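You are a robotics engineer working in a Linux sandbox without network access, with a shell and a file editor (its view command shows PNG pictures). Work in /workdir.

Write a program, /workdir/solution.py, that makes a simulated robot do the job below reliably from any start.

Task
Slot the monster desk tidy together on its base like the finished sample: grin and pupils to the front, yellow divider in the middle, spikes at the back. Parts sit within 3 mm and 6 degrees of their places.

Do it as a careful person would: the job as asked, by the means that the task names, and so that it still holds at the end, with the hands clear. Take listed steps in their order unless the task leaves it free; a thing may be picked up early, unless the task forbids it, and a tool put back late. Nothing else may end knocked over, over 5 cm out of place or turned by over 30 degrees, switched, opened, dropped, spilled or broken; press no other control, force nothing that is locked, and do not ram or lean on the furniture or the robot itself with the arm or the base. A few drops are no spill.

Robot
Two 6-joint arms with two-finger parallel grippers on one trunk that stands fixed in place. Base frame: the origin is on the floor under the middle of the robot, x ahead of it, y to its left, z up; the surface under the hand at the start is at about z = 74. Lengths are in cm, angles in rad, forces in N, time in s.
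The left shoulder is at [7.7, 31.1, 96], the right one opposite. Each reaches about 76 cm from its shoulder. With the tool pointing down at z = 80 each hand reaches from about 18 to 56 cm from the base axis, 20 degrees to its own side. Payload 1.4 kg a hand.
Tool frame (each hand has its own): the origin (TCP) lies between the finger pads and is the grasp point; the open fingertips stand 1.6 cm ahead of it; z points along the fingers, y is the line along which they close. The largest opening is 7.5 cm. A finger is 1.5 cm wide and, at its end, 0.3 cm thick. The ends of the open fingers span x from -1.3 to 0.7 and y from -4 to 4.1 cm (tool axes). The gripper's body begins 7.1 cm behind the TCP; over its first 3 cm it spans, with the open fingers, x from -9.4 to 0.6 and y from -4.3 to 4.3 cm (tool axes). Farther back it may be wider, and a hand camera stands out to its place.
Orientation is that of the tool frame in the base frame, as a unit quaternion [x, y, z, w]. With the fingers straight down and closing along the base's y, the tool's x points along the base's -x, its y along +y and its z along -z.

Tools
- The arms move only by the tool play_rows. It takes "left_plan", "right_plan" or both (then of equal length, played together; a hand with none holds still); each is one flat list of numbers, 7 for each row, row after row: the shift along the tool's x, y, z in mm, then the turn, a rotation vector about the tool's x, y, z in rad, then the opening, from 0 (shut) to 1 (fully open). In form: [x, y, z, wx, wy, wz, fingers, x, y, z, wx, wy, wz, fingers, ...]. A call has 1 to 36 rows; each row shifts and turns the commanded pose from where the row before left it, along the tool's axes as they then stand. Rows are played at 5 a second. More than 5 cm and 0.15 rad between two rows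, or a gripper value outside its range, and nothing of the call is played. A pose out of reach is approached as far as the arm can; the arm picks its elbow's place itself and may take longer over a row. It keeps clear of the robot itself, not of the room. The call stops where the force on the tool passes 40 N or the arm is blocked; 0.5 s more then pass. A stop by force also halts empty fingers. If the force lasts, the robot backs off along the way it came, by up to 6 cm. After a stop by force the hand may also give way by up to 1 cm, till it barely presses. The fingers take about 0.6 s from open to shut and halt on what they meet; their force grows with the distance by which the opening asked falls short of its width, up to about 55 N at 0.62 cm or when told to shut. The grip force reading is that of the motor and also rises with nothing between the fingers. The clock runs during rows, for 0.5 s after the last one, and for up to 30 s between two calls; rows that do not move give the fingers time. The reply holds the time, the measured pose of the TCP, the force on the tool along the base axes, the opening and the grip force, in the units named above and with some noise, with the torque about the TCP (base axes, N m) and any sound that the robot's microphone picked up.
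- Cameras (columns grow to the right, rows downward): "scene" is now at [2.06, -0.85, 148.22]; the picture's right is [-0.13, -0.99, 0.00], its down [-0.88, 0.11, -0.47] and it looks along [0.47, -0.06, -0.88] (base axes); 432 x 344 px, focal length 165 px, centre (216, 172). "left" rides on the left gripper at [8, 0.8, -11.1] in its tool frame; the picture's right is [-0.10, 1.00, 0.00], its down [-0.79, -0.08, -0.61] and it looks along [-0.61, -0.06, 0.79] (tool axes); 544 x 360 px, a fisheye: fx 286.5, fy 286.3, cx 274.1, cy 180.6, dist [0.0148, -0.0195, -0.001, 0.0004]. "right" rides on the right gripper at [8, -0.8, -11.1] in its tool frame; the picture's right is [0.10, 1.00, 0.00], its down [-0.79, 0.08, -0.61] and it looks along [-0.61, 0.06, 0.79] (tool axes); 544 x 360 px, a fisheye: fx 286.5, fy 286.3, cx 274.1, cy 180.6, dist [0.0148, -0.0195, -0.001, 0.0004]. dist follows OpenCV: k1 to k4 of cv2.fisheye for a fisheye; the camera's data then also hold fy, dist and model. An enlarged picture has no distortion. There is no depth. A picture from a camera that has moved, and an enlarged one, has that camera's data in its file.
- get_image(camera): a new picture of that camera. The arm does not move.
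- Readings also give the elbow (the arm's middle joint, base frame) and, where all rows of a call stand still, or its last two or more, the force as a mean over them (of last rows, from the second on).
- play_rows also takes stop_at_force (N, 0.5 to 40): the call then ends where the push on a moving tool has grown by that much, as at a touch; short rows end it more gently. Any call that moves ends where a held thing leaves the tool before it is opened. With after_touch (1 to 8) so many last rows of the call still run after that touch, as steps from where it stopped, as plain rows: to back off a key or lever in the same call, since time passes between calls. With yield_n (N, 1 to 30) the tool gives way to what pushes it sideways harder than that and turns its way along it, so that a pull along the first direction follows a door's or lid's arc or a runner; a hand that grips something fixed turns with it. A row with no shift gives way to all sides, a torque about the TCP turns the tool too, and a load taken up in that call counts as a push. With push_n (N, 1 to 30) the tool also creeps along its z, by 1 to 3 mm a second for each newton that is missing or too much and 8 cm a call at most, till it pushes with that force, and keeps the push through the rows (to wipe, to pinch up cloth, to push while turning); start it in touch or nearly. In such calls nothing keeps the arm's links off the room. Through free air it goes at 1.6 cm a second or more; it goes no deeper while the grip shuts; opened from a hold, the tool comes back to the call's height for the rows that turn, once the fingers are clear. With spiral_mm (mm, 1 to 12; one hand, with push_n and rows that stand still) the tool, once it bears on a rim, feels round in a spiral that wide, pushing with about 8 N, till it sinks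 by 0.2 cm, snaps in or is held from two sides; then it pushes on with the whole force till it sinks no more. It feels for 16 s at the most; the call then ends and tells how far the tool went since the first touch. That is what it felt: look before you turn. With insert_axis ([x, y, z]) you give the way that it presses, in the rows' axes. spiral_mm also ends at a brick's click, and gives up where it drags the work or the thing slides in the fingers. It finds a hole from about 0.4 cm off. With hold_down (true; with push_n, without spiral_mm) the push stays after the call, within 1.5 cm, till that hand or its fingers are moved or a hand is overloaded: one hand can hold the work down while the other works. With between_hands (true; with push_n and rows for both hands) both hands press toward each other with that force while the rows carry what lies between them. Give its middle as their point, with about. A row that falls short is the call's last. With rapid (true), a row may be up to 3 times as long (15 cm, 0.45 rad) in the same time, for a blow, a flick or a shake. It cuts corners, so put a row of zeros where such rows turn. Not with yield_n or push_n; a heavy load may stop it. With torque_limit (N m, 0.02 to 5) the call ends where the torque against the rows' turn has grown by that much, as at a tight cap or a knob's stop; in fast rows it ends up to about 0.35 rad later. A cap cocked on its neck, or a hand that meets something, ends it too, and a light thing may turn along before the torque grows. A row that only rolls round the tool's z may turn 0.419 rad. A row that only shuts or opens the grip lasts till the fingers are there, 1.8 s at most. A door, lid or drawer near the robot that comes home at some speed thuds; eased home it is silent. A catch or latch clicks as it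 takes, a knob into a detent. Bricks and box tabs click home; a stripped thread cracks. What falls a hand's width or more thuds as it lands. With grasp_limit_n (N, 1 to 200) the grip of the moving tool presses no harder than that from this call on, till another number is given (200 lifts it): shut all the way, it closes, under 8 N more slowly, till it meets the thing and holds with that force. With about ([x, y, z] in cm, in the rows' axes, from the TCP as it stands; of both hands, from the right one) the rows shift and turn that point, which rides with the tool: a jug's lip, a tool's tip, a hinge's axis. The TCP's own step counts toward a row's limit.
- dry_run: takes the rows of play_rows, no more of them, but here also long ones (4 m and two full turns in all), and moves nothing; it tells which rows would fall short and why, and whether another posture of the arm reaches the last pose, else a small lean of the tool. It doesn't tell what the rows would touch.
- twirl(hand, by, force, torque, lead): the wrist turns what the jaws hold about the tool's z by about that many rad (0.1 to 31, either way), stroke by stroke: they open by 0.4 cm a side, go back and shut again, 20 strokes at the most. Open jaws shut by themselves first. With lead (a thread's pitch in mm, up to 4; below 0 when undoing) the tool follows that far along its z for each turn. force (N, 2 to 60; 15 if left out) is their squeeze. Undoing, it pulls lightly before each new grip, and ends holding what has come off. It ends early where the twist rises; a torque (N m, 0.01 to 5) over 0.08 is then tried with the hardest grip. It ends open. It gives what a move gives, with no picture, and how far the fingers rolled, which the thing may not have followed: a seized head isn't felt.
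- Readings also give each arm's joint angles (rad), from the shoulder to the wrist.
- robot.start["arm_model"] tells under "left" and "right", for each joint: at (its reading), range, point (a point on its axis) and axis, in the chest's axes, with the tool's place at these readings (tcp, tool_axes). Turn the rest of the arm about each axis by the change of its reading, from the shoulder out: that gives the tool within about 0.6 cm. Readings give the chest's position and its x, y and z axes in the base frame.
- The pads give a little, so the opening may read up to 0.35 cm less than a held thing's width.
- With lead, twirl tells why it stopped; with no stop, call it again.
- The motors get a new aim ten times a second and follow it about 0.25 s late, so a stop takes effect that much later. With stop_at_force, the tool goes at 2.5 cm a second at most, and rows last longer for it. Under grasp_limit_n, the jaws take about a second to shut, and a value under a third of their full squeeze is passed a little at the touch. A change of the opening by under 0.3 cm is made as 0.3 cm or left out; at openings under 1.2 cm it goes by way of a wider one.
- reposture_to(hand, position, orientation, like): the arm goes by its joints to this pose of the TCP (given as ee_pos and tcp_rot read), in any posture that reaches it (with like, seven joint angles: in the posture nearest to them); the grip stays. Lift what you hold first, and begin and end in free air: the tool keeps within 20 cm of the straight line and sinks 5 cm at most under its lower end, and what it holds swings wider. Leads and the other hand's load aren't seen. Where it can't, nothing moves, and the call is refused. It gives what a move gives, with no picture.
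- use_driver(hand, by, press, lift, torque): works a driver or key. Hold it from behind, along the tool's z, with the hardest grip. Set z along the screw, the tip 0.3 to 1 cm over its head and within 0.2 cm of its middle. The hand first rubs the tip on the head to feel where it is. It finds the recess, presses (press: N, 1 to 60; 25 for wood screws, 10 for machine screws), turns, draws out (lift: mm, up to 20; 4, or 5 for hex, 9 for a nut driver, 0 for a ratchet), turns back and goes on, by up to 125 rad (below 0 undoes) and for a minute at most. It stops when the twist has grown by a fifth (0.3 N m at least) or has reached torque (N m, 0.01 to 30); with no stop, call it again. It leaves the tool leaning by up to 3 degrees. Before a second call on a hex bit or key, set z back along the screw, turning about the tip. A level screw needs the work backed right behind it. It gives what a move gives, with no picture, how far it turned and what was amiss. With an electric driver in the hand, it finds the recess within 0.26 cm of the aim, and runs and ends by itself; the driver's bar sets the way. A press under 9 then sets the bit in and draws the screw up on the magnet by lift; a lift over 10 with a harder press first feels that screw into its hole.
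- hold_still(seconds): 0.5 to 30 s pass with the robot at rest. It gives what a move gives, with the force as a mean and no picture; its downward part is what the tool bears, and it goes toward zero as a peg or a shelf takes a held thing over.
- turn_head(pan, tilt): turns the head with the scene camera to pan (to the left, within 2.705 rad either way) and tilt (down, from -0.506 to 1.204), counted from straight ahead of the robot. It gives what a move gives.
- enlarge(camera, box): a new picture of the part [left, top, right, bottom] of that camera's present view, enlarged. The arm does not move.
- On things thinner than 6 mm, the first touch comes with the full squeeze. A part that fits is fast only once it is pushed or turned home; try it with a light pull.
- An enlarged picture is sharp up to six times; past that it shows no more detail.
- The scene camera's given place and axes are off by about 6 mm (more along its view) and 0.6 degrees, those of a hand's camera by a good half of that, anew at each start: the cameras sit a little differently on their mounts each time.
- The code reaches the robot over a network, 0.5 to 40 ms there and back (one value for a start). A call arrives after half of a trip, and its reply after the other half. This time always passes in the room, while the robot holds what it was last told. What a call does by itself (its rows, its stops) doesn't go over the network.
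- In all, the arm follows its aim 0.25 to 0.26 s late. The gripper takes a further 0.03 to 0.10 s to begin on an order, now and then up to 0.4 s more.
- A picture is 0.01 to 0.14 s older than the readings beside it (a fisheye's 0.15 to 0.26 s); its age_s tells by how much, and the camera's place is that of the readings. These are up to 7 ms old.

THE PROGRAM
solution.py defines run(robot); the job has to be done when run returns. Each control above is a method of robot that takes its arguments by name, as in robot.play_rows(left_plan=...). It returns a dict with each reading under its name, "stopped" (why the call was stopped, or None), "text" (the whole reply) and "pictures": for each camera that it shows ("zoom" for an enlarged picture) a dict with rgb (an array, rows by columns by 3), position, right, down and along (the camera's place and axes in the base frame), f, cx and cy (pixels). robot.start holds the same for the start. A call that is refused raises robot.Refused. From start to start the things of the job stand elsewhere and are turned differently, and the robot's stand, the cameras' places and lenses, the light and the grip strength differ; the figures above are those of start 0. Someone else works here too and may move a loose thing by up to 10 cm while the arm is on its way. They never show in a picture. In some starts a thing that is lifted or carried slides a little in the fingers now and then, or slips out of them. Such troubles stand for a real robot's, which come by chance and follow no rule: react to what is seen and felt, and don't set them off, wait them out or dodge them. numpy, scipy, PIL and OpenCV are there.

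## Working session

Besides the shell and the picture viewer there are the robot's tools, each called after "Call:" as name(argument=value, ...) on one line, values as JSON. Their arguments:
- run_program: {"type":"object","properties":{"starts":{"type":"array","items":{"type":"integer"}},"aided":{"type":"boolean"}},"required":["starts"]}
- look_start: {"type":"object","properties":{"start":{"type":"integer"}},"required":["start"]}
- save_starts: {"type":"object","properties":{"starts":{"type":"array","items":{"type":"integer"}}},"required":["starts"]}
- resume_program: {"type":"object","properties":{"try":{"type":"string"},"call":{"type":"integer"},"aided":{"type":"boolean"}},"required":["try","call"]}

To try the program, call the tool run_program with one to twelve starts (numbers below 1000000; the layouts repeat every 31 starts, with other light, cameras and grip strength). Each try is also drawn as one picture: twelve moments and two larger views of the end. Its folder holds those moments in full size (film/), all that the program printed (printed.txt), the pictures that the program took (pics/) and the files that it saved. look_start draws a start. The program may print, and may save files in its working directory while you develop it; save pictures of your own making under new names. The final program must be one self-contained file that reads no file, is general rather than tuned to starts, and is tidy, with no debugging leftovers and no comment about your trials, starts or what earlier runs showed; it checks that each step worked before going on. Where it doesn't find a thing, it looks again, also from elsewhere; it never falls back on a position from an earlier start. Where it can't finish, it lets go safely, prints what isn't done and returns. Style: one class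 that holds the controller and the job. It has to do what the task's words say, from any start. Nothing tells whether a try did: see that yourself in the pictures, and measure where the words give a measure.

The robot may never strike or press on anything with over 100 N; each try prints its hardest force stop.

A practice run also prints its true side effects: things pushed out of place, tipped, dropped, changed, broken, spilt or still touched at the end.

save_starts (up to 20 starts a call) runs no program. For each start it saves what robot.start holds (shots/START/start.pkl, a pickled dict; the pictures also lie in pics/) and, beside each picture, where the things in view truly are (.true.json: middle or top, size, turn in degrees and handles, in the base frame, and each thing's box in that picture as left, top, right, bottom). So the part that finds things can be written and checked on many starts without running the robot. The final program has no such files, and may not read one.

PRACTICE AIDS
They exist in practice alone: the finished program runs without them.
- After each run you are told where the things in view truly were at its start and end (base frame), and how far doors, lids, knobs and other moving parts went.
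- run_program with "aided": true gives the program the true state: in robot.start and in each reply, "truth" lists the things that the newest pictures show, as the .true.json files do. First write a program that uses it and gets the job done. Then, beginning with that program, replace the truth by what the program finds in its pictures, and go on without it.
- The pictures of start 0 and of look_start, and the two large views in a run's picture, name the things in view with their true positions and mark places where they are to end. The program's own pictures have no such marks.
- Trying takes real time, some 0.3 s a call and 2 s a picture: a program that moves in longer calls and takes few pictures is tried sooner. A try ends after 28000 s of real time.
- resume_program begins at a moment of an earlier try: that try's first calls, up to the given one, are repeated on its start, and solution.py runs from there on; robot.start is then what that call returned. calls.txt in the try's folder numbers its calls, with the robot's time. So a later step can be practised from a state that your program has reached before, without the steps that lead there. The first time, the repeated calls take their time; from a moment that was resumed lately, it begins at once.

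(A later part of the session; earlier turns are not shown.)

```bash
cd /workdir; cat src/50_motion.py src/60_plan.py
```

```text
    # ---------------------------------------------------------------- moving

    def play(self, hand, path=(), opening=None, still=0, **options):
        """Moves an arm by the steps between its reading and these joint readings."""
        arm = self.arms[hand]
        arm.opening = arm.opening if opening is None else opening
        fingers, pose, rows = np.clip(arm.opening / MAX_OPENING, 0, 1), arm.reading, []
        for goal in arm_chain(hand, np.reshape(path, (-1, 6)))[0]:
            step, pose = gap(np.eye(4), inverse(pose) @ goal), goal
            count = int(max(length(step[:3]) / 4.8, length(step[3:]) / 0.145)) + 1
            step /= count
            rows += [[*10 * step[:3] @ turn(i * step[3:])[:3, :3], *step[3:], fingers]
                     for i in range(count)]
        rows += [[0] * 6 + [fingers]] * still
        for first in range(0, len(rows), 36):
            plan = {hand + "_plan": np.ravel(rows[first:first + 36]).tolist()}
            if self.read(self.robot.play_rows(**plan, **options))["stopped"]:
                return False
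        return True

    def move(self, hand, path):
        """Plays a path and makes sure that nothing was met or lost on it."""
        free, load = self.play(hand, path, still=1), self.load(hand)
        if load and self.arms[hand].width < 0.25:
            self.forget(load)
            raise Trouble(f"the {load.kind} slipped out of the {hand} hand")
        if not free:
            raise Trouble(f"the {hand} hand met something")

    def line(self, hand, goal, pitch=0.7):
        """The joint readings along a straight way to a tool pose."""
        start = self.tool(hand)
        step = gap(start, goal)
        count = int(max(length(step[:3]) / pitch, length(step[3:]) / 0.06)) + 1
        tools = [shift(*share * step[:3]) @ turn(share * step[3:], start[:3, 3]) @ start
                 for share in np.arange(1, count + 1) / count]
        angles, slack = self.solve(hand, np.array(tools))
        if slack.min() < -0.03:
            raise Trouble(f"the {hand} hand cannot reach its goal")
        return angles

    def steer(self, hand, goal, tolerance=0.1, tries=3):
        """Brings the tool to a nearby pose, going by the readings; returns what is left."""
        for attempt in range(tries + 1):
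            error = gap(self.tool(hand), goal)
            left = max(length(error[:3]), 8 * length(error[3:]))
            if left < tolerance or attempt == tries:
                return left
            self.move(hand, self.line(hand, goal))

    def load(self, hand):
        return next((body for body in self.bodies if body.holder == hand), None)

    @staticmethod
    def distances(points, radii, bodies, limit=4.0):
        """For sets of balls, how far each set stays from the bodies, up to a limit."""
        least = np.full(len(points), limit)
        low, high = points.min(axis=1), points.max(axis=1)
        for body in bodies:
            middle = place(body.pose, body.shape.middle)
            sets = np.flatnonzero(length(np.clip(middle, low, high) - middle)
                                  < body.shape.radius + radii.max() + limit)
            local = place(inverse(body.pose), points[sets])
            apart = np.maximum(body.shape.low - local, local - body.shape.high).max(axis=-1) - radii
            which, ball = np.nonzero(apart < least[sets, None])
            for piece in body.shape.solids if len(which) else ():
                height = (local[which, ball] @ piece.planes[:, :3].T + piece.planes[:, 3]).max(axis=1)
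                np.minimum.at(least, sets[which], height - radii[ball])
        return least

    def clearance(self, hand, angles, opening, bodies, others=None, load=None):
        """How far an arm at these joint readings keeps from bodies and from the robot."""
        angles = angles + self.estimate[self.arms[hand].slot[:6]]
        tools = self.trunk(hand) @ arm_chain(hand, angles)[0]
        probes = gripper_probes(round(opening, 1))
        if load:
            points = place(inverse(self.tool(hand)) @ load.pose, skin(load.shape.solids, 1.0))
            probes = np.vstack([probes, np.c_[points, np.zeros(len(points))]])
        balls, radii = arm_balls(hand, angles)
        least = np.minimum(self.distances(place(tools, probes[:, :3]), probes[:, 3], bodies),
                           self.distances(balls[:, 6:11], radii[6:11], bodies))
        robot = [length(balls[:, 9:, :2]) - radii[9:] - 8.0,
                 length(balls[:, 11:, None] - balls[:, None, :4]).min(axis=2) - radii[11:] - 4.0]
        for other in [self.arms[OTHER[hand]].angles] if others is None else others:
            centres = arm_balls(OTHER[hand], other[None])[0][0]
            robot.append((length(balls[:, :, None] - centres) - radii).min(axis=2) - radii - 1.0)
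        return np.minimum(least, np.hstack(robot).min(axis=1))

    def route(self, hand, goal, effort=400):
        """A free path of joint readings to the goal, or None; it is grown from both ends."""
        arm, load = self.arms[hand], self.load(hand)
        bodies = [body for body in self.bodies if body is not load]
        ends = np.array([arm.angles, goal])
        margins = self.clearance(hand, ends, arm.width, bodies, load=load) - 0.15
        spots = arm_chain(hand, ends)[0][:, :3, 3]

        def leg(start, end):
            return np.linspace(start, end, int(np.abs((end - start) * JOINT_PACE).max()) + 2)[1:]

        def free(start, end):
            path = leg(start, end)
            away = length(arm_chain(hand, path)[0][:, None, :3, 3] - spots)
            needed = np.minimum((margins + 0.2 * np.maximum(away - 1, 0)).min(axis=1), 2.0)
            parts = [part for part in np.array_split(np.arange(len(path)), 3) if len(part)]
            return all((self.clearance(hand, path[part], arm.width, bodies, load=load)
                        > needed[part]).all() for part in parts)

        trees = [[[end]] for end in ends]
        for count in range(effort):
            tree, others = trees[count % 2], trees[1 - count % 2]
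            branch = tree[self.random.integers(len(tree)) * (self.random.random() < 0.6)]
            if count:
                wildness = min(count / 40, 1) * self.random.random()
                lift = self.random.uniform(2, 10) * (Z + wildness * self.random.normal(size=3))
                stop = arm_angles(hand, shift(*lift) @ arm_chain(hand, branch[-1])[0])[0]
                stop += self.random.normal(0, 0.25 * wildness, 6)
                stop = np.clip(stop, *(JOINT_RANGE + (0.03, -0.03)).T)
                if arm_angles(hand, arm_chain(hand, stop)[0])[1] < 0 or not free(branch[-1], stop):
                    continue
                branch = branch + [stop]
                tree.append(branch)
            other = others[self.random.integers(len(others))]
            if free(branch[-1], other[-1]):
                stops = (branch + other[::-1])[::1 - count % 2 * 2]
                legs = [leg(start, end) for start, end in zip(stops, stops[1:])]
                return np.vstack([np.vstack([way[:3], way[3:-3:2], way[3:][-3:], way[-1:]])
                                  for way in legs])
        return None

    def travel(self, hand, goal):
        """Takes the tool to a pose by a free path, parking the other arm if it is in the way."""
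        angles = self.solve(hand, goal)[0]
        if np.abs(angles - self.arms[hand].angles).max() < 0.03:
            return
        path = self.route(hand, angles)
        if path is None and not self.load(OTHER[hand]) and not self.parked(OTHER[hand]):
            self.park(OTHER[hand])
            path = self.route(hand, angles)
        if path is None:
            raise Trouble(f"the {hand} hand has no free way")
        self.move(hand, path)

    def parked(self, hand):
        return length(self.tool(hand)[:3, 3] - PARKING[hand]) < 4

    def park(self, hand):
        if not self.parked(hand):
            self.travel(hand, shift(*PARKING[hand]) @ TOOL_DOWN)

    # ---------------------------------------------------------------- looking

    def hand_view(self, hand, points, least=200):
        """A hand camera's picture, enlarged round these points."""
        lens = self.arms[hand].lens
        size = np.array(lens["rgb"].shape[1::-1])
        local = place(inverse(self.tool(hand) @ self.eyepoint(hand)), points)
        angles = np.arctan2(length(local[:, :2]), local[:, 2])
        pixels = (lens["cx"], lens["cy"]) + lens["f"] * angles[:, None] * unit(local[:, :2])
        pixels = np.clip(pixels, (50, 0), size - (50, 0))
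        low, high = pixels.min(axis=0), pixels.max(axis=0)
        half = np.clip((high - low).max() + 30, least, size[1]) / 2
        middle = np.clip((low + high) / 2, half, size - half)
        box = np.clip(np.round([middle - half, middle + half]), 0, size)
        zoom = self.read(self.robot.enlarge(camera=hand, box=box.ravel().tolist()))["pictures"]["zoom"]
        return self.make_view(hand, zoom["rgb"], zoom["f"], (zoom["cx"], zoom["cy"]))

    def observe(self, view, focus=None):
        """Folds a view into the estimate; tells whether the body in focus is there.

        Should that body not fit, it is sought in a wider range.
        """
        bodies, before = self.named("eye") + self.landmarks(), self.snapshot()
        self.fit(view, bodies)
        sure = [body for body in bodies if len(body.spots) < 20 or body.support > 0.35]
        if len(sure) < len(bodies):
            self.restore(before, view)
            self.fit(view, sure)
        if focus is None or focus.support > 0.6:
            return True
        count, support, after = len(focus.spots), focus.support, self.snapshot()
        for scale in (1, 3):
            self.restore(before, view)
            self.fit(view, [body for body in sure if body is not focus])
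            self.unsettle(focus, 0.35 * scale, 3.5 * scale)
            self.fit(view, [focus])
            if focus.support > max(support + 0.3, 0.65) and len(focus.spots) > 0.6 * count:
                return True
        self.restore(after, view)
        focus.support = support
        return support > 0.3

    def unsettle(self, body, cm, degrees):
        """Allows for a body having slid between the fingers, or on what it rests on."""
        if body.holder:
            closing = np.abs(body.pose[:3, :3].T @ self.tool(body.holder)[:3, 1])
            self.loosen(body.slot, doubt(cm * (1 - closing), degrees * closing))
        else:
            self.loosen(body.slot, self.resting(cm, degrees, 0.1 * cm, 0.3 * degrees)(body.pose))

    def jostle(self, cm, degrees):
        """Allows for the base having been pushed, with all that stands on it."""
        base = self.named("base")[0]
        rates = np.zeros((len(self.estimate), 6))
        for body in self.named("base", "eye", *PANEL_COLOURS):
            if not body.holder and length(gap(base.pose, body.pose)[:2]) < 6.5:
                rates[body.slot] = adjoint(inverse(body.pose) @ base.pose)
                self.loosen(body.slot, doubt(0.1 * cm, degrees) * (body is not base))
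        self.covariance += rates * doubt((cm, cm, 0), (0, 0, degrees)) ** 2 @ rates.T

    def look(self, hand, body, *more, least=200):
        corners = np.vstack([place(part.pose, part.shape.box.corners) for part in (body, *more)])
        return self.observe(self.hand_view(hand, corners, least), body)

    def way_to_view(self, hand, points, towards, distances=(24, 29), others=None, margin=2.5):
        """A path to where the camera sees the points from near a given direction, or None."""
        arm, spot = self.arms[hand], points.mean(axis=0)
        headings, pitches = np.meshgrid(np.arange(24) * np.pi / 12, np.arange(18, 85, 13) * DEGREE)
        outward, sideways = arm_plane(headings.ravel())
        sights = link(np.pi / 2 + pitches.ravel(), outward)
        cameras = np.array([frame(side, np.cross(sight, side), sight, spot)
                            for sight, side in zip(sights, sideways)])
        mounts = np.array([shift(z=-distance) @ turn(Z * roll * np.pi / 6) @ turn(-X * aim * DEGREE)
                           @ inverse(self.eyepoint(hand)) for distance in distances
                           for roll in range(12) for aim in (10, 20)])
        tools = (cameras[:, None] @ mounts).reshape(-1, 4, 4)
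        angles, slack = self.solve(hand, tools)
        turned = np.arccos(np.clip(-sights @ unit(np.array(towards)).T, -1, 1)).min(axis=1)
        costs = np.repeat(turned, len(mounts)) + 0.06 * length(angles - arm.angles)
        order = [i for i in np.argsort(costs) if slack[i] > 0.25]
        screens, found, tries = self.bodies + [self.arms[OTHER[hand]].gripper], [], 0
        for first in range(0, len(order), 50):
            batch = np.array(order[first:first + 50])
            for i in batch[self.clearance(hand, angles[batch], MAX_OPENING, self.bodies, others) > margin]:
                own = Record(shape=gripper_shape(MAX_OPENING), pose=tools[i])
                camera = (tools[i] @ self.eyepoint(hand))[:3, 3]
                found.append((costs[i] + 2 * self.hidden(points, camera, screens + [own]).mean(), i))
            while found and (len(found) > 120 or min(found)[0] < costs[batch[-1]] or len(batch) < 50):
                best, tries = min(found)[1], tries + 1
                path = self.route(hand, angles[best], 60)
                if path is not None or tries > 8:
                    return path
                found = [entry for entry in found if length(angles[entry[1]] - angles[best]) > 0.5]
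        return None

    # ---------------------------------------------------------------- planning

    @staticmethod
    def backed_off(tools, distance=4.5):
        """The tool poses from which these are approached."""
        tools = tools.copy()
        tools[..., :3, 3] += distance * unit(Z - tools[..., :3, 2])
        return tools

    @staticmethod
    def holds(grasps, taking):
        """The tool's poses in a part's axes while it takes the part, or once it carries it."""
        return np.array([turn(X * grasp.lean, grasp.pose[:3, 3]) @ grasp.pose
                         if taking and grasp.lean else grasp.pose for grasp in grasps])

    def station(self, body, pose, rise, taking=False, **details):
        """A pose at which a part is taken or left, with each hand's cost for each grasp."""
        tools, costs = pose @ self.holds(GRASPS[body.kind], taking), []
        corners = np.array([(x, y, z) for x, z in ((-9.6, -5.2), (10.5, -9.7)) for y in (-4, 4)])
        headroom = place(tools, corners)[..., 2].min(axis=1) - TABLE_Z
        for hand in HANDS:
            slack = self.solve(hand, np.array([tools, shift(z=rise) @ tools, self.backed_off(tools)]))[1]
            slack = (slack + [[0], [0.02], [0.04]]).min(axis=0)
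            cost = 6 * np.maximum(0.2 - slack, 0) + 0.12 * np.maximum(6 - headroom, 0)
            costs.append(np.where((slack > 0.03) & (headroom > 0), cost, np.inf))
        return Record(pose=pose, tools=tools, costs=np.array(costs), checked=set(), **details)

    def is_free(self, body, station, side, index):
        """Whether a grasp at a station keeps clear of everything; a tight one costs more."""
        if (side, index) in station.checked:
            return True
        station.checked.add((side, index))
        hand, grasp, tool = list(HANDS)[side], GRASPS[body.kind][index], station.tools[index]
        angles = self.solve(hand, np.array([self.backed_off(tool, back) for back in (0, 1.5, 3, 4.5)]))[0]
        others = [other for other in self.bodies if other is not body]
        least = self.clearance(hand, angles, grasp.opening, others, others=[]).min()
        own = self.clearance(hand, angles, grasp.opening, [Record(shape=body.shape, pose=station.pose)], [])
        station.costs[side, index] += 1.5 * max(0.6 - least, 0) if min(least, own.min()) > 0.1 else np.inf
        return False

    def free_spots(self, body, count):
        """Places on the board with room round them and within good reach."""
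        grid = np.stack(np.meshgrid(np.arange(-37, 38, 2), np.arange(-12, 13, 2), [0]), -1)
        spots = place(self.named("board")[0].pose, grid.reshape(-1, 3))
        others = [other for other in self.bodies if other is not body and other.kind not in FURNITURE]
        room = self.distances(spots[:, None] + 1.5 * Z, np.zeros(1), others, 11.0)
        reach = np.min([np.abs(length(spots - SHOULDER * (1, side, 1)) - 40) for side in (1, -1)], axis=0)
        merit, chosen = room - 0.25 * reach, []
        for _ in range(count):
            chosen.append(spots[merit.argmax()])
            merit[length(spots - chosen[-1]) < 14] = -np.inf
        return chosen

    def stopovers(self, body):
        """Pairs of stations at which a part can be set down and taken anew.

        An eye may be let go at a slant, from which it settles by itself.
        """
        pairs = []
        for spot in self.free_spots(body, 3) if body.kind == "eye" else ():
            for pose in [pose for rest in EYE_RESTS[:3] for pose in self.headings(rest, 30)]:
                pose = self.grounded(body, shift(*spot) @ pose, BOARD_Z)
                taken = self.station(body, pose, 3.0, taking=True)
                for slant in np.array([0, 9, -9, 18, -18]) * DEGREE:
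                    left = self.station(body, self.grounded(body, pose @ turn(X * slant), BOARD_Z),
                                        3.0, rest=pose)
                    left.costs += 2.5 + 5 * abs(slant)
                    pairs.append((left, taken))
        return pairs

    def cheapest(self, body, start, ends, stopovers):
        """The cost and the first move of the cheapest chain of up to three moves."""
        effort = np.array([grasp.cost for grasp in GRASPS[body.kind]])

        def best(taken, onward):
            costs = taken.costs + effort + onward.costs
            side, index = np.unravel_index(costs.argmin(), costs.shape)
            end, later = onward.choices[onward.which[side, index]]
            return costs[side, index], [(taken, end, side, index), *later]

        for _ in range(1500):
            choices, costs = [(end, []) for end in ends], [end.costs for end in ends]
            for level in range(3 if stopovers else 1):
                onward = Record(choices=choices[:], costs=np.min(costs, 0), which=np.argmin(costs, 0))
                chains = {}
                for left, taken in stopovers if level < 2 else ():
                    if id(taken) not in chains:
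                        chains[id(taken)] = best(taken, onward)
                    choices.append((left, chains[id(taken)][1]))
                    costs.append(left.costs + chains[id(taken)][0])
            cost, chain = best(start, onward)
            if np.isinf(cost):
                break
            if all([self.is_free(body, station, side, index)
                    for *stations, side, index in chain for station in stations]):
                _, end, side, index = chain[0]
                return Record(cost=cost, body=body, hand=list(HANDS)[side], end=end,
                              grasp=GRASPS[body.kind][index])
        return Record(cost=np.inf)

    def plan(self, body, seat):
        """The next move that brings a part nearer to its seat."""
        start = self.station(body, body.pose, 3.0, taking=True)
        ends = [self.station(body, self.seat_pose(seat) @ way, JOINTS[body.kind][0][0] + 2.5, way=way,
                             rest=None) for way in self.ways_round(body)]
        move = self.cheapest(body, start, ends, [])
        return move if move.cost < 4 else self.cheapest(body, start, ends, self.stopovers(body))

    @staticmethod
    def ways_round(body):
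        return [np.eye(4)] if body.kind in ("face", "eye") else [np.eye(4), HALF_TURN]

    def seat_pose(self, seat):
        """Where a seat is, going by the base and by how the parts that bear it stand."""
        base, (kind, pose) = self.named("base")[0], SEATS[seat]
        bearers = [self.misfit(name)[1] for name in JOINTS[kind][1]]
        drift = np.mean(bearers, axis=0) if bearers else np.zeros(3)
        return shift(*np.clip(drift[:2], -0.5, 0.5)) @ base.pose @ pose

    def misfit(self, seat):
        """The part nearest to a seat, how far its top is off, and its errors in place and angle."""
        kind, pose = SEATS[seat]
        pose, results = self.named("base")[0].pose @ pose, []
        for body in self.named(kind):
            top, middle = np.array([Z * body.shape.high[2], body.shape.middle])
            angle = min(length(gap(pose @ way, body.pose)[3:]) for way in self.ways_round(body))
            results.append((body, place(body.pose - pose, top),
                            length(place(body.pose - pose, middle)), angle))
        return min(results, key=lambda result: result[2], default=(None, np.zeros(3), np.inf, np.inf))

    def occupant(self, seat):
        body, _, distance, angle = self.misfit(seat)
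        return body if distance < 0.25 and angle < 4 * DEGREE and not body.holder else None

    def loose(self, kind):
        seated = [self.occupant(seat) for seat in SEATS]
        return [body for body in self.named(kind) if not any(body is other for other in seated)]
```

```bash
cd /workdir; cat src/70_job.py; cat dev/harness.py dev/x5.py dev/x6.py dev/build.sh dev/brief.sh dev/ed.py dev/load.py
```

```text
    # ---------------------------------------------------------------- handling

    def take(self, hand, body, grasp):
        """Picks a part up."""
        arm, hold = self.arms[hand], self.holds([grasp], taking=True)[0]
        self.play(hand, opening=grasp.opening, still=1)
        self.travel(hand, self.backed_off(body.pose @ hold))
        for back in (4.5, 2.9):
            self.steer(hand, self.backed_off(body.pose @ hold, back), 0.2, 2)
            if not self.look(hand, body):
                self.forget(body)
                raise Trouble(f"the {body.kind} is not where it was")
        self.steer(hand, body.pose @ hold, 0.12, 3)
        self.play(hand, opening=0, still=6, grasp_limit_n=LIGHT_GRIP if grasp.lean else GRIP_FORCE)
        if abs(arm.width - grasp.width + 0.1) > 0.35 + 2 * abs(grasp.lean):
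            raise Trouble(f"the {hand} hand missed the {body.kind}")
        self.assume(body, self.centred(hand, body.pose, grasp), doubt(0.04, 1.0), hand)
        self.unsettle(body, 0.15, 1.0)
        self.move(hand, self.line(hand, shift(z=3.2) @ self.tool(hand), 0.4))
        if grasp.lean:
            self.play(hand, still=5, grasp_limit_n=GRIP_FORCE)

    def centred(self, hand, pose, grasp):
        """A part's pose once the fingers have squared it up between their pads."""
        tool = self.tool(hand)
        closing = (pose @ grasp.pose)[:3, 1]
        pose = turn(np.cross(closing, tool[:3, 1]), tool[:3, 3]) @ pose
        return shift(*tool[:3, 1] * ((tool - pose @ grasp.pose)[:3, 3] @ tool[:3, 1])) @ pose

    def carrier(self, body, pose):
        """The tool pose at which a held part has this pose."""
        return pose @ inverse(body.pose) @ self.tool(body.holder)

    def watch(self, body, cameras):
        """Sees how the held part stands now; it may have slid since the last look."""
        for hand in cameras:
            if hand != body.holder:
                self.unsettle(body, 0.1, 0.7)
            self.look(hand, body, *self.named("base")[:hand == body.holder])

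    def post_watcher(self, body, goal, height):
        """Brings the free hand's camera to face the held part; returns the cameras to go by."""
        hand, other = body.holder, OTHER[body.holder]
        tools = [self.carrier(body, shift(z=z) @ goal) for z in (0, height / 2, height)]
        angles = self.solve(hand, np.array(tools + [self.backed_off(tools[0])]))[0]
        points = place(shift(z=height / 2) @ goal, skin([body.shape.box], 2.5))
        across = unit(self.carrier(body, goal)[:3, 1] * (1, 1, 0))
        path = self.way_to_view(other, points, [0.6 * Z + across, 0.6 * Z - across], others=angles)
        if path is None:
            return [hand]
        self.move(other, path)
        return [other, hand]

    def lower(self, body, goal, mouths, cameras):
        """Lowers the held part step by step till it bears on something; returns its height.

        The goal is asked for anew at each step. Above the mouth of a joint the part waits
        till it is lined up. The soft arm presses by as much as it lags behind its orders.
        """
        hand, lag, waits = body.holder, 0.0, 0
        feet = body.shape.box.corners * (1, 0, 0)
        for _ in range(40):
            height = body.pose[2, 3] - goal()[2, 3]
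            if lag > PRESS:
                break
            error = length(place(shift(z=height) @ goal() - body.pose, feet) * (1, 1, 0.3)).max()
            ahead = [height - mouth for mouth in mouths if mouth < height + 0.2]
            step = np.clip(0.45 * ahead[0], 0.35, 2.0) if ahead else np.clip(height, 0.6, 2.0)
            if 0.1 < height - mouths[0] < 0.6 and error > 0.13 and waits < 4 and cameras:
                step, waits = 0.05, waits + 1
            level = self.arms[hand].reading[2, 3]
            self.move(hand, self.line(hand, self.carrier(body, shift(z=height - step) @ goal())))
            sunk = level - self.arms[hand].reading[2, 3]
            if height - sunk < mouths[0] + 0.25:
                lag = max(lag + step - sunk, 0)
                self.jostle(0.02 + 0.1 * lag, 0.1 + 0.4 * lag)
            self.watch(body, cameras if 0 < height - sunk - mouths[0] < 1.7 else cameras[:1])
        return height

    def release(self, body, opening, pose, doubts):
        """Lets a part go, which then settles near this pose, and draws the hand back."""
        hand = body.holder
        self.play(hand, opening=self.arms[hand].width + 0.45, still=3)
        self.play(hand, opening=opening, still=2)
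        self.assume(body, pose, doubts)
        self.move(hand, self.line(hand, self.backed_off(self.tool(hand))))

    def insert(self, body, seat, way, opening):
        """Puts the held part into its seat."""
        hand, mouths = body.holder, JOINTS[body.kind][0]

        def goal():
            return self.seat_pose(seat) @ way

        hover = mouths[0] + 3.0
        if length(gap(body.pose, goal())[:2]) > 2:
            self.look(hand, body)
            self.travel(hand, self.carrier(body, shift(z=hover) @ goal()))
        cameras = self.post_watcher(body, goal(), hover)
        self.unsettle(body, 0.3, 2.0)
        self.watch(body, cameras)
        for _ in range(5):
            if self.lower(body, goal, mouths, cameras) < 0.25:
                break
            self.move(hand, self.line(hand, shift(z=PRESS + 2.5) @ self.tool(hand)))
            self.jostle(0.15, 1.0)
            self.watch(body, cameras[::-1])
        else:
            raise Trouble(f"the {body.kind} does not go in")
        self.release(body, opening, body.pose, doubt(0.12, 1.5))
        for camera in cameras:
            self.look(camera, body)

    def set_down(self, body, station, opening):
        """Leaves the held part on the board."""
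        self.travel(body.holder, self.carrier(body, shift(z=3.0) @ station.pose))
        hand = body.holder
        self.lower(body, lambda: station.pose, (0.3,), [])
        self.release(body, opening, station.rest, self.resting(0.4, 5, 0.05, 1.5)(station.rest))
        self.look(hand, body)

    # ---------------------------------------------------------------- the job

    def survey(self):
        """Looks the table over with the head; returns the patches that may be loose eyes."""
        for hand in HANDS:
            self.park(hand)
        self.read(self.robot.turn_head(pan=0.0, tilt=1.05))
        view = self.head_view(WORK_AREA[:3, 3], (64, 124))
        self.find_parts(view)
        if not self.named("base"):
            raise Trouble("the base was not found")
        return self.white_spots(view)

    def calibrate(self, hand):
        """Learns an arm's errors from a view of the base and of its own fingertips."""
        base = self.named("base")[0]
        points = place(base.pose, 1.2 * base.shape.box.corners + Z)
        path = self.way_to_view(hand, points, [(-1, HANDS[hand], 1.6)], margin=3.9)
        if path is not None:
            self.move(hand, path)
        view = self.hand_view(hand, points, 360)
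        self.observe(view)
        self.fit(view, [self.arms[hand].gripper])
        self.park(hand)

    def find_eyes(self, spots):
        for spot in spots:
            eyes = self.named("eye")
            if len(eyes) < 2 and all(length(eye.pose[:3, 3] - spot) > 3.5 for eye in eyes):
                self.inspect(spot)

    def advance(self, seat):
        """Makes one move towards filling a seat."""
        kind = SEATS[seat][0]
        if not self.loose(kind):
            self.find_eyes(self.survey()[:5] * (kind == "eye"))
        moves = [self.plan(body, seat) for body in self.loose(kind)]
        move = min(moves, key=lambda move: move.cost, default=Record(cost=np.inf))
        if np.isinf(move.cost):
            raise Trouble(f"no {kind} can be brought to its place")
        self.park(OTHER[move.hand])
        self.take(move.hand, move.body, move.grasp)
        if move.end.rest is None:
            self.insert(move.body, seat, move.end.way, move.grasp.opening)
        else:
            self.set_down(move.body, move.end, move.grasp.opening)

    def open_seats(self):
        return [seat for seat in SEATS if not self.named("base") or not self.occupant(seat)]

    def run(self):
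        spots = self.survey()
        for hand in HANDS:
            self.calibrate(hand)
        self.find_eyes(spots[:3])
        for _ in range(14):
            if not self.open_seats():
                break
            self.advance(self.open_seats()[0])
        for hand in HANDS:
            self.park(hand)

import pickle,time,traceback,os
np.set_printoptions(precision=2,suppress=True,linewidth=250)
def mmdeg(g): return np.r_[g[:3]*10,g[3:]/DEGREE]
class Counter:
    def __init__(s,r): s.r=r; s.n=0; s.start=r.start; s.Refused=r.Refused
    def __getattr__(s,k):
        def call(**kw): s.n+=1; return getattr(s.r,k)(**kw)
        return call
class Dev(DeskTidyJob):
    n=0; truth=None; t0=time.time(); pics=True; seen={}
    def log(s,*a):
        with open('log.txt','a') as f: print(f"{s.readings['t']:6.1f} #{s.robot.n}",*a,file=f)
    def read(s,reply):
        r=super().read(reply)
        if reply.get('truth'):
            s.truth=reply['truth']
            with open('truth.txt','a') as f: print(s.readings['t'],str(s.truth),file=f)
        if reply.get('stopped'): s.log('STOPPED',reply['stopped'],reply['text'][:200].split('\nleft_ee')[0].replace('\n',' '))
        for l in reply.get('text','').split('\n'):
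            if 'sound' in l or 'heard' in l or 'thud' in l or 'click' in l: s.log('SOUND',l)
        return r
    def save(s,view,tag='',bodies=None):
        s.n+=1
        if s.pics:
            im=overlay(s,view,bodies,scale=1); cv2.putText(im,f"{s.n} t{s.readings['t']:.0f} {view.holder} {tag}",(4,34),0,.55,(0,0,255),1); cv2.imwrite(f"o{s.n:03d}.jpg",im)
    def observe(s,view,focus=None):
        p0=view.pose.copy(); f0=focus.pose.copy() if focus else None; ok=super().observe(view,focus); s.save(view); g=gap(p0,view.pose)
        s.log('    look',s.n,view.holder,f"cam {length(g[:3])*10:.1f}mm {length(g[3:])/DEGREE:.2f}d",' '.join(f"{b.kind[:3]}{'*' if b is focus else ''}:{len(b.spots)}/{b.support:.2f}" for b in s.bodies if b.kind not in('board',) and len(getattr(b,'spots',[]))>5),f"d{mmdeg(gap(np.eye(4),inverse(f0)@focus.pose)).round(1)}" if focus else '','' if ok else 'LOST')
        return ok
    def find_parts(s,view):
        super().find_parts(view); s.save(view); s.log('parts',[b.kind for b in s.bodies])
    def advance(s,seat):
        checkpoint(s); s.log('ADVANCE',seat); super().advance(seat)
        s.log('SEATS',' '.join(f"{k}:{m[2]*10:.1f}mm/{m[3]/DEGREE:.1f}d" for k in SEATS for m in [s.misfit(k)] if m[2]<3))
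    def plan(s,body,seat):
        t=time.process_time(); m=super().plan(body,seat)
        s.log('plan',body.kind,body.pose[:3,3].round(1),f"{m.cost:.2f}",*((m.hand,m.grasp.pose[:3,2:].T.ravel(),'w',m.grasp.width,'lean',round(m.grasp.lean/DEGREE),'direct' if m.end.rest is None else f"via {m.end.pose[:3,3]}") if np.isfinite(m.cost) else ()),f"cpu {time.process_time()-t:.1f}"); return m
    def take(s,hand,body,grasp):
        super().take(hand,body,grasp); s.log('TAKEN',hand,s.arms[hand].width,s.readings[hand+'_gripper_force'])
    def lower(s,body,goal,mouths,cameras):
        s.low=(body,goal); r=super().lower(body,goal,mouths,cameras); s.low=None; s.log('LOWERED',f"{r*10:.1f}mm"); return r
    low=None
    def watch(s,body,cameras):
        super().watch(body,cameras)
        if s.low: s.log('  off',mmdeg(gap(np.eye(4),inverse(s.low[1]())@body.pose)).round(1),'F',s.readings[body.holder+'_wrist_force'],'w',s.arms[body.holder].width)
    def inspect(s,spot):
        super().inspect(spot); s.log('inspect',spot.round(1),[(place(e.pose,(0,0,1.5)).round(1).tolist(),round(np.degrees(np.arctan2(e.pose[1,0],e.pose[0,0]))),round(float(e.pose[2,2]),1),round(float(e.pose[2,1]),1)) for e in s.named('eye')])
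def checkpoint(j):
    d={k:v for k,v in j.__dict__.items() if k not in('robot','low')}; pickle.dump(d,open(f'ck{j.robot.n}.pkl','wb'))
def resume(robot,path):
    j=Dev.__new__(Dev); j.__dict__=pickle.load(open(path,'rb')); j.robot=Counter(robot); j.robot.n=int(path.split('ck')[-1][:-4]); return j
def run(robot):
    j=resume(robot,RESUME) if RESUME else Dev(Counter(robot))
    try: experiment(j)
    except Exception: j.log(traceback.format_exc()); print('EXC',traceback.format_exc()[-200:])
    j.log('real',round(time.time()-j.t0),'cpu',round(time.process_time()))
RESUME=None
def experiment(j):
    if not RESUME:
        spots=j.survey()
        for h in HANDS: j.calibrate(h)
        j.find_eyes(spots[:3])
    for _ in range(12):
        if not j.open_seats(): break
        j.advance(j.open_seats()[0])
    for h in HANDS: j.park(h)
def run(robot):
    for k in range(2):
        r=robot.play_rows(right_plan=[0,0,5,0,0,0,0]+[0]*7); print(r['text'][:1100] if k==0 else r['right_ee_pos'])
#!/bin/bash
# build.sh [experiment file]: dev build with logging; without an argument, the final program
cd /workdir
if [ -z "$1" ]; then cat src/*.py > solution.py; else cat $(ls src/*.py | grep -v 90_) dev/draw.py dev/harness.py $1 > solution.py; fi
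python3 -c "import ast;ast.parse(open('solution.py').read())"
#!/bin/bash
# brief.sh run [pattern]: the main events of a run
grep -E "${2:-plan|SEATS|LOWERED|TROUBLE|Trouble:|Error|STOPPED|SOUND|LOST|real|inspect}" runs/$1/log.txt | cut -c1-${3:-170}
def sub(f,a,b,n=1):
    f='/workdir/src/'+[x for x in __import__('os').listdir('/workdir/src') if x.startswith(f)][0]; s=open(f).read(); assert a in s,(f,a); open(f,'w').write(s.replace(a,b,n))
def redef(name,text):
    """replace a method (with its decorators) by new text"""
    import re,glob
    for f in glob.glob('/workdir/src/*.py'):
        s=open(f).read(); m=re.search(r'^(    @\w+\n)?    def '+name+r'\(',s,re.M)
        if m:
            e=re.search(r'(?<=\n)(    @|    def |    # ----|\S)',s[m.end():]); end=m.end()+e.start() if e else len(s)
            open(f,'w').write(s[:m.start()]+(text.strip('\n')+'\n'+('\n' if e else '') if text else '')+s[end:]); return
    raise KeyError(name)
import os; os.environ['OPENBLAS_NUM_THREADS']='1'
import glob,pickle,time,sys
exec(compile(''.join(open(f).read() for f in sorted(glob.glob('/workdir/src/*.py')))+open('/workdir/dev/draw.py').read(),'/workdir/v/all.py','exec'))
open('/workdir/v/all.py','w').write(''.join(open(f).read() for f in sorted(glob.glob('/workdir/src/*.py')))+open('/workdir/dev/draw.py').read())
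np.set_printoptions(precision=2,suppress=True,linewidth=200)
class Fake:
    def __init__(s,n,L):
        s.start=pickle.load(open(f'/workdir/shots/{n}/start.pkl','rb')); s.L=L; s.i=0
    def get_image(s,camera): return {**s.L[0]['state'],'pictures':{'scene':s.L[0]['pic']}}
    def enlarge(s,camera,box):
        s.i=s.i%4+1; return {'pictures':{'zoom':s.L[s.i]['pic']}}
def yaw(P): return np.degrees(np.arctan2(P[1,0],P[0,0]))
def ck(path):
    j=DeskTidyJob.__new__(DeskTidyJob); j.__dict__=pickle.load(open('/workdir/runs/'+path+'.pkl','rb')); return j
def teleport(j,h,T,w=None):
    a=j.arms[h]; a.angles=j.solve(h,T)[0]; a.reading=arm_chain(h,a.angles)[0]
    if w is not None: a.width=w; a.gripper.shape=gripper_shape(w)
    j.refresh()
```

```bash
cd /workdir; cp -r src bak/src_0640; ls runs | tail -20; grep -nE "ADVANCE|plan|off |LOWERED|TAKEN|Trouble" runs/018_start4/log.txt | tail -75 | cut -c1-150
```

```text
014_start18
014_start22
014_start4
014_start7
015_start1
015_start3
015_start8
016_start1
016_start15
016_start3
016_start4
016_start7
016_start8
017_start15
018_start1
018_start12
018_start15
018_start3
018_start4
018_start7
47: 106.5 #69   off [-0.2 -0.4  0.2 -0.  -0.1 -0.3] F [1.6, 0.2, 5.9] w 0.53
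49: 107.7 #71   off [-0.4 -0.5  0.2  0.1 -0.1 -0.4] F [2.7, -0.3, 8.0] w 0.53
50: 107.7 #71 LOWERED 0.2mm
54: 112.8 #76 ADVANCE left side
55: 112.8 #76 plan side [45.2 44.1 74.9] 0.00 left [ 0.   0.  -1.   2.   0.   7.6] w 0.6 lean 0 direct cpu 0.0
58: 139.2 #89 TAKEN left 0.52 35.2
63: 154.3 #96   off [ 0.7 -2.3 28.1 -0.3 -0.4 -0.1] F [-0.2, 0.9, -0.4] w 0.52
66: 156.0 #99   off [ 3.5 -0.2 15.3 -0.4 -0.5 -0.2] F [-1.6, 0.4, -0.6] w 0.52
69: 157.8 #102   off [-1.5  1.9 12.9  0.   0.2 -0. ] F [0.6, 0.8, 0.3] w 0.52
72: 159.5 #105   off [ 1.   1.1  9.1 -0.1 -0.3 -0.1] F [1.2, 0.1, 0.4] w 0.52
75: 161.2 #108   off [ 1.2  1.3  9.1 -0.  -0.3 -0. ] F [0.9, -0.6, 0.0] w 0.52
78: 162.9 #111   off [ 0.6  0.7  7.8  0.  -0.2 -0. ] F [1.3, -1.7, -0.2] w 0.52
80: 164.6 #113   off [ 0.3  0.2  4.6  0.2  0.2 -0. ] F [0.8, 0.2, 0.9] w 0.52
82: 166.0 #115   off [-0.   0.1  2.2 -0.1  0.3  0. ] F [-5.0, 1.9, 0.2] w 0.52
84: 167.4 #117   off [-1.  -0.9  0.1  0.2  0.2  0.1] F [1.1, 0.2, 3.1] w 0.52
86: 168.8 #119   off [-0.8 -0.5 -0.2  0.1 -0.1  0.1] F [-1.4, 0.4, 4.0] w 0.52
87: 168.8 #119 LOWERED -0.2mm
91: 173.7 #124 ADVANCE divider
92: 173.7 #124 plan divider [61.1 29.5 74.7] 1.99 left [-0.34  0.   -0.94  0.07  0.    7.28] w 0.6 lean 9 direct cpu 0.1
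95: 201.4 #136 TAKEN left 0.53 35.6
100: 227.9 #145   off [ 0.6  2.5 98.3  0.6 -0.4 -0.5] F [0.3, 0.5, -0.2] w 0.53
103: 229.3 #148   off [-0.4 -0.2 87.   0.3 -0.2 -0.3] F [0.5, 0.0, -0.1] w 0.53
106: 230.9 #151   off [-1.4  1.1 82.3  0.1  0.1 -0.1] F [1.7, -0.4, -0.2] w 0.53
109: 232.4 #154   off [-1.2  0.8 83.1 -0.1  0.1 -0.1] F [-0.1, 0.2, -1.1] w 0.53
112: 234.2 #157   off [-0.2 -1.3 82.9 -0.3 -0.   0.2] F [-1.3, -0.6, -0.5] w 0.53
115: 235.9 #160   off [-0.3 -0.  83.6 -0.2  0.2  0.3] F [2.5, -0.7, -0.6] w 0.53
118: 237.5 #163   off [-0.3 -0.5 83.8 -0.4  0.3 -0.1] F [0.1, 0.4, -0.9] w 0.53
120: 239.1 #165   off [ 0.8  0.5 79.5  0.1 -0.2 -0.1] F [-0.6, 1.1, -0.7] w 0.53
122: 240.2 #167   off [ 0.4 -0.6 78.4 -0.  -0.1  0.3] F [4.8, -0.9, 0.2] w 0.53
124: 241.5 #169   off [ 0.6  0.6 68.   0.1 -0.  -0.3] F [2.8, -0.3, 0.0] w 0.53
126: 242.8 #171   off [ 0.4  0.8 57.1  0.2  0.   0.1] F [0.8, -0.1, 0.4] w 0.53
128: 244.2 #173   off [ 0.   0.1 51.9 -0.   0.2 -0. ] F [-0.9, 0.0, -0.5] w 0.53
130: 245.4 #175   off [ 0.3  0.5 47.1 -0.1  0.2 -0.1] F [1.1, 0.5, -0.4] w 0.53
132: 246.6 #177   off [ 0.2  0.6 45.  -0.1  0.2 -0.1] F [0.3, 0.4, 0.2] w 0.53
134: 247.9 #179   off [ 0.2  0.4 43.4  0.2  0.2  0.1] F [-4.2, 1.0, -1.5] w 0.53
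136: 249.1 #181   off [ 0.   0.3 43.1  0.1  0.2  0. ] F [0.3, -0.2, -0.9] w 0.53
138: 250.4 #183   off [-0.   0.4 43.1  0.1  0.2  0.1] F [0.3, 0.2, -0.1] w 0.53
139: 250.4 #183 LOWERED 43.1mm
143: 255.1 #188   off [ 0.6  2.6 56.4  0.7 -0.2  0.1] F [1.2, -0.8, -0.7] w 0.53
145: 256.5 #190   off [-0.  -0.  52.6 -0.1 -0.2  0.2] F [2.1, 0.2, -0.4] w 0.53
147: 257.7 #192   off [-0.2 -0.3 49.6 -0.1 -0.2  0.1] F [-0.1, -0.5, -1.5] w 0.53
149: 258.9 #194   off [-0.4  0.3 43.4 -0.1  0.   0.2] F [-0.5, 0.1, 0.0] w 0.53
151: 260.1 #196   off [-0.8 -0.4 43.5 -0.3  0.2 -0.2] F [-0.5, -0.2, 0.3] w 0.53
153: 261.3 #198   off [-0.7  0.2 39.5  0.1  0.1 -0.3] F [-1.4, 0.8, 0.4] w 0.53
155: 262.6 #200   off [-0.3  1.1 38.7  0.2  0.1 -0.4] F [2.2, -0.4, 0.4] w 0.53
157: 264.0 #202   off [-0.3  1.  37.3  0.3  0.1  0.1] F [0.2, -0.3, 0.3] w 0.53
159: 265.2 #204   off [-0.3  1.5 37.3  0.4  0.1  0.1] F [-0.7, -0.3, 0.1] w 0.53
160: 265.2 #204 LOWERED 37.3mm
164: 269.8 #209   off [ 0.6  0.1 55.   0.1  0.   0.1] F [5.0, -1.0, 0.5] w 0.53
166: 270.9 #211   off [ 1.   0.4 48.6  0.1 -0.   0.2] F [1.0, -0.3, 0.0] w 0.53
168: 272.1 #213   off [ 0.3  0.7 45.8  0.1 -0.   0.2] F [-1.7, 0.0, -0.1] w 0.53
170: 273.3 #215   off [-0.5 -1.6 45.  -0.5  0.1  0.1] F [0.5, -0.1, 0.4] w 0.53
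172: 274.5 #217   off [ 0.3  1.1 40.3 -0.  -0.1 -0.2] F [0.3, 0.1, -0.1] w 0.53
174: 275.7 #219   off [ 0.2  0.8 40.3 -0.  -0.1 -0.2] F [-1.2, 0.5, -0.8] w 0.53
176: 276.6 #221   off [ 0.1  0.8 40.3 -0.  -0.  -0.2] F [-0.6, -0.4, -0.3] w 0.53
178: 277.9 #223   off [ 0.1  0.8 40.3  0.  -0.  -0.2] F [0.4, 0.7, 0.6] w 0.53
179: 277.9 #223 LOWERED 40.3mm
183: 282.6 #228   off [ 0.8  1.3 56.6  0.4 -0.3 -0.1] F [-3.0, 1.4, -1.2] w 0.53
185: 284.0 #230   off [-0.4 -1.  51.7 -0.  -0.   0.2] F [-0.3, -0.3, -0.3] w 0.53
187: 285.2 #232   off [ 0.2  1.2 43.3  0.1 -0.2  0.2] F [1.9, -0.2, 0.0] w 0.53
189: 286.4 #234   off [-0.5 -0.2 42.1 -0.   0.  -0.2] F [-2.2, 0.9, -1.4] w 0.53
191: 287.6 #236   off [-0.1  1.  38.1  0.  -0.1 -0.2] F [0.9, -0.6, -0.1] w 0.53
193: 288.8 #238   off [-0.3  1.  34.8  0.1  0.1  0.1] F [0.5, 0.4, -0.2] w 0.53
195: 290.2 #240   off [-0.5  0.9 24.7 -0.1  0.2  0.2] F [-0.7, 0.3, -1.3] w 0.53
197: 291.4 #242   off [-0.6  1.3 24.6 -0.   0.2  0.1] F [0.2, -0.3, -0.5] w 0.53
198: 291.4 #242 LOWERED 24.6mm
202: 296.0 #247   off [ 0.7  1.6 48.8  0.2  0.2  0. ] F [1.7, 0.0, -0.6] w 0.53
204: 297.2 #249   off [-0.1  0.7 48.1  0.   0.2 -0. ] F [-0.9, 0.4, -0.8] w 0.53
206: 298.4 #251   off [-0.3 -1.7 47.7 -0.3  0.4 -0.1] F [-0.3, -0.6, -0.3] w 0.53
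208: 299.6 #253   off [-0.2 -1.7 47.8 -0.5  0.1 -0.2] F [-0.3, -0.5, -0.5] w 0.53
210: 300.9 #255   off [-0.3 -1.9 47.7 -0.5  0.  -0.2] F [-0.3, 0.4, -0.9] w 0.53
211: 300.9 #255 LOWERED 47.7mm
222:    checkpoint(s); s.log('ADVANCE',seat); super().advance(seat)
228:    raise Trouble(f"the {body.kind} does not go in")
229:<run_path>.Trouble: the divider does not go in
```

View /workdir/start0/pics/000_scene.png

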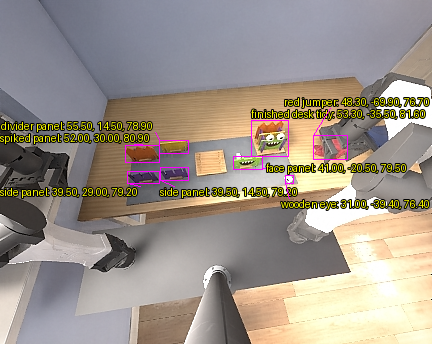

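```bash
cd /workdir; ls runs/018_start4 | grep -v '^o' | head -20; sed -n 172,186p runs/018_start4/calls.txt | cut -c1-260; ls runs/018_start4/pics | sed -n 100,104p
```

```text
calls.txt
ck124.pkl
ck24.pkl
ck76.pkl
film
film.png
log.txt
pics
printed.txt
solution.py
truth.txt
172 244.2 s play_rows
173 244.3 s enlarge
174 245.4 s play_rows
175 245.5 s enlarge
176 246.6 s play_rows
177 246.7 s enlarge
178 247.9 s play_rows
179 247.9 s enlarge
180 249.1 s play_rows
181 249.1 s enlarge
182 250.4 s play_rows
183 250.4 s enlarge
184 252.9 s play_rows
185 252.9 s enlarge
186 253.6 s enlarge
119_zoom.png
121_zoom.json
121_zoom.png
122_zoom.json
122_zoom.png
```

```bash
cd /workdir; cat > solution.py <<'E'
import numpy as np
from scipy.spatial.transform import Rotation as R
def run(robot):
    r=robot.start
    def show(t,r): print(t,r['left_ee_pos'],r['left_wrist_force'],r['left_wrist_torque'],r['left_joint angles'],r.get('stopped'))
    show('s',r)
    def go(d,**k):
        nonlocal r
        v=R.from_quat(r['left_tcp_rot']).inv().apply(d)
        r=robot.play_rows(left_plan=[*v,0,0,0,0]+[0]*7,**k); show(str(d[2]),r)
    for i in range(4): go([0,0,-5])
    print(r['text'][:300])
E
```

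```text
(no output)
```

Call:
resume_program(try="018_start4", call=204, aided=true)

```text
start 4: the program ran to its end; ended at 268 s after 4 calls; force stops 0; side effects: dt divider is still touched; picture: runs/019_start4/film.png
truly, at the start (base frame, cm): side panel middle [44.5, 29.5, 79.2], turned -90.0 degrees; side panel middle [44.5, 44.0, 79.2], turned -90.0 degrees; spiked panel middle [57.0, 45.0, 80.9], turned -90.0 degrees; divider panel middle [60.5, 29.5, 78.9], turned -90.0 degrees; face panel middle [46.0, -5.5, 79.5], turned -90.0 degrees; wooden eye middle [38.6, -34.9, 75.5], turned 82.0 degrees; wooden eye middle [50.9, -5.1, 76.4], turned -131.0 degrees; red jumper middle [53.3, -54.9, 76.7], its own corners (two of the hem, then the upper outer ends) [[54.2, -45.6, 74.5], [58.6, -66.1, 74.2], [52.2, -57.0, 74.1], [51.1, -55.7, 74.1]], the middle of its top edge [60.5, -57.3, 74.2], 15% lying open; finished desk tidy middle [58.3, -20.5, 81.6], turned -90.0 degrees
truly, at the end (base frame, cm): side panel middle [50.5, 7.0, 79.9], turned 180.0 degrees; side panel middle [50.5, 17.0, 79.9], turned 180.0 degrees; spiked panel middle [57.0, 45.0, 80.9], turned -90.0 degrees; divider panel middle [50.6, 12.0, 84.0], turned 90.0 degrees; face panel middle [46.0, -5.5, 79.5], turned -90.0 degrees; wooden eye middle [38.6, -34.9, 75.5], turned 82.0 degrees; wooden eye middle [50.9, -5.1, 76.4], turned -131.0 degrees; desk tidy base middle [50.5, 12.0, 75.6], turned -90.0 degrees; desk tidy project board middle [49.5, 12.0, 75.4], turned -90.0 degrees; finished desk tidy middle [58.3, -20.5, 81.6], turned -90.0 degrees
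s [51.09, 11.19, 86.74] [-0.2, -0.1, -0.5] [0.04, 0.02, 0.02] [0.36, 0.817, 0.0, 1.112, 1.058, 1.223, -1.278] None
-5 [51.09, 11.19, 86.74] [0.5, 0.1, -1.3] [0.02, 0.02, 0.0] [0.36, 0.817, 0.0, 1.112, 1.058, 1.223, -1.278] None
-5 [51.09, 11.19, 86.74] [-1.2, 0.5, -0.3] [0.01, 0.02, 0.01] [0.36, 0.817, 0.0, 1.112, 1.058, 1.223, -1.278] None
-5 [51.09, 11.19, 86.73] [0.0, -0.1, -0.6] [0.0, 0.0, 0.02] [0.36, 0.817, 0.0, 1.112, 1.058, 1.223, -1.278] None
-5 [51.09, 11.19, 86.73] [-0.4, 0.3, -0.5] [0.03, 0.02, -0.01] [0.36, 0.817, 0.0, 1.112, 1.058, 1.223, -1.278] None
t: 268.2
left_ee_pos: [51.09, 11.19, 86.73]
left_tcp_rot: [0.726, 0.661, -0.121, 0.145]
left_wrist_force: [-0.4, 0.3, -0.5]
left_wrist_torque: [0.03, 0.02, -0.01]
left_grip_width: 0.53
left_gripper_force: 35.0
left_joint angles: [0.36, 0.817, 0.0, 1.112, 1.058, 1.223, -1.278]
left_elbow: [25.91, 22.
```

```bash
cd /workdir; cat > solution.py <<'E'
import numpy as np
from scipy.spatial.transform import Rotation as R
def run(robot):
    r=robot.start
    def show(t,r): print(t,r['left_ee_pos'],r['left_wrist_force'],r.get('stopped'))
    def rows(d): return [*R.from_quat(r['left_tcp_rot']).inv().apply(d),0,0,0,0]
    def go(d,**k):
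        nonlocal r
        r=robot.play_rows(left_plan=rows(d)+[0]*7,**k); show(str(d[2]),r)
    print(robot.dry_run(left_plan=rows([0,0,-10])*3)['text'][:300])
    go([0,0,2]); go([0,0,2]);  go([0,0,-12]); go([0,0,-18]); go([0,0,5]); go([0,0,5]); go([0,0,5])
E
```

```text
(no output)
```

Call:
resume_program(try="018_start4", call=204, aided=true)

```text
start 4: the program ran to its end; ended at 271 s after 8 calls; force stops 0; side effects: dt divider is still touched; picture: runs/020_start4/film.png
truly, at the start (base frame, cm): side panel middle [44.5, 29.5, 79.2], turned -90.0 degrees; side panel middle [44.5, 44.0, 79.2], turned -90.0 degrees; spiked panel middle [57.0, 45.0, 80.9], turned -90.0 degrees; divider panel middle [60.5, 29.5, 78.9], turned -90.0 degrees; face panel middle [46.0, -5.5, 79.5], turned -90.0 degrees; wooden eye middle [38.6, -34.9, 75.5], turned 82.0 degrees; wooden eye middle [50.9, -5.1, 76.4], turned -131.0 degrees; red jumper middle [53.3, -54.9, 76.7], its own corners (two of the hem, then the upper outer ends) [[54.2, -45.6, 74.5], [58.6, -66.1, 74.2], [52.2, -57.0, 74.1], [51.1, -55.7, 74.1]], the middle of its top edge [60.5, -57.3, 74.2], 15% lying open; finished desk tidy middle [58.3, -20.5, 81.6], turned -90.0 degrees
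truly, at the end (base frame, cm): side panel middle [50.5, 7.0, 79.9], turned 180.0 degrees; side panel middle [50.5, 17.0, 79.9], turned 180.0 degrees; spiked panel middle [57.0, 45.0, 80.9], turned -90.0 degrees; divider panel middle [50.6, 12.0, 84.5], turned 90.0 degrees; face panel middle [46.0, -5.5, 79.5], turned -90.0 degrees; wooden eye middle [38.6, -34.9, 75.5], turned 82.0 degrees; desk tidy base middle [50.5, 12.0, 75.6], turned -90.0 degrees; desk tidy project board middle [49.5, 12.0, 75.4], turned -90.0 degrees; finished desk tidy middle [58.3, -20.5, 81.6], turned -90.0 degrees
left hand would fall short: row 1, 2, 3 (row 1: the arm would meet the other arm; short by 1.0 cm and 0.0 rad; no clear posture reaches the last pose from here; it does with the tool turned by [0.157, -0.192, 0.087] rad about the base axes)
2 [51.09, 11.2, 86.75] [-1.4, -0.1, -0.8] None
2 [51.08, 11.18, 86.76] [0.6, 0.3, 0.5] None
-12 [51.1, 11.16, 86.41] [-1.1, -0.9, 0.2] None
-18 [51.09, 11.16, 86.43] [-0.5, 0.3, -0.5] None
5 [51.06, 11.1, 86.45] [-3.0, 1.7, -0.2] None
5 [51.1, 11.19, 86.8] [-0.7, -0.6, -1.5] None
5 [51.15, 11.2, 87.23] [-0.5, 0.2, -1.4] None
```

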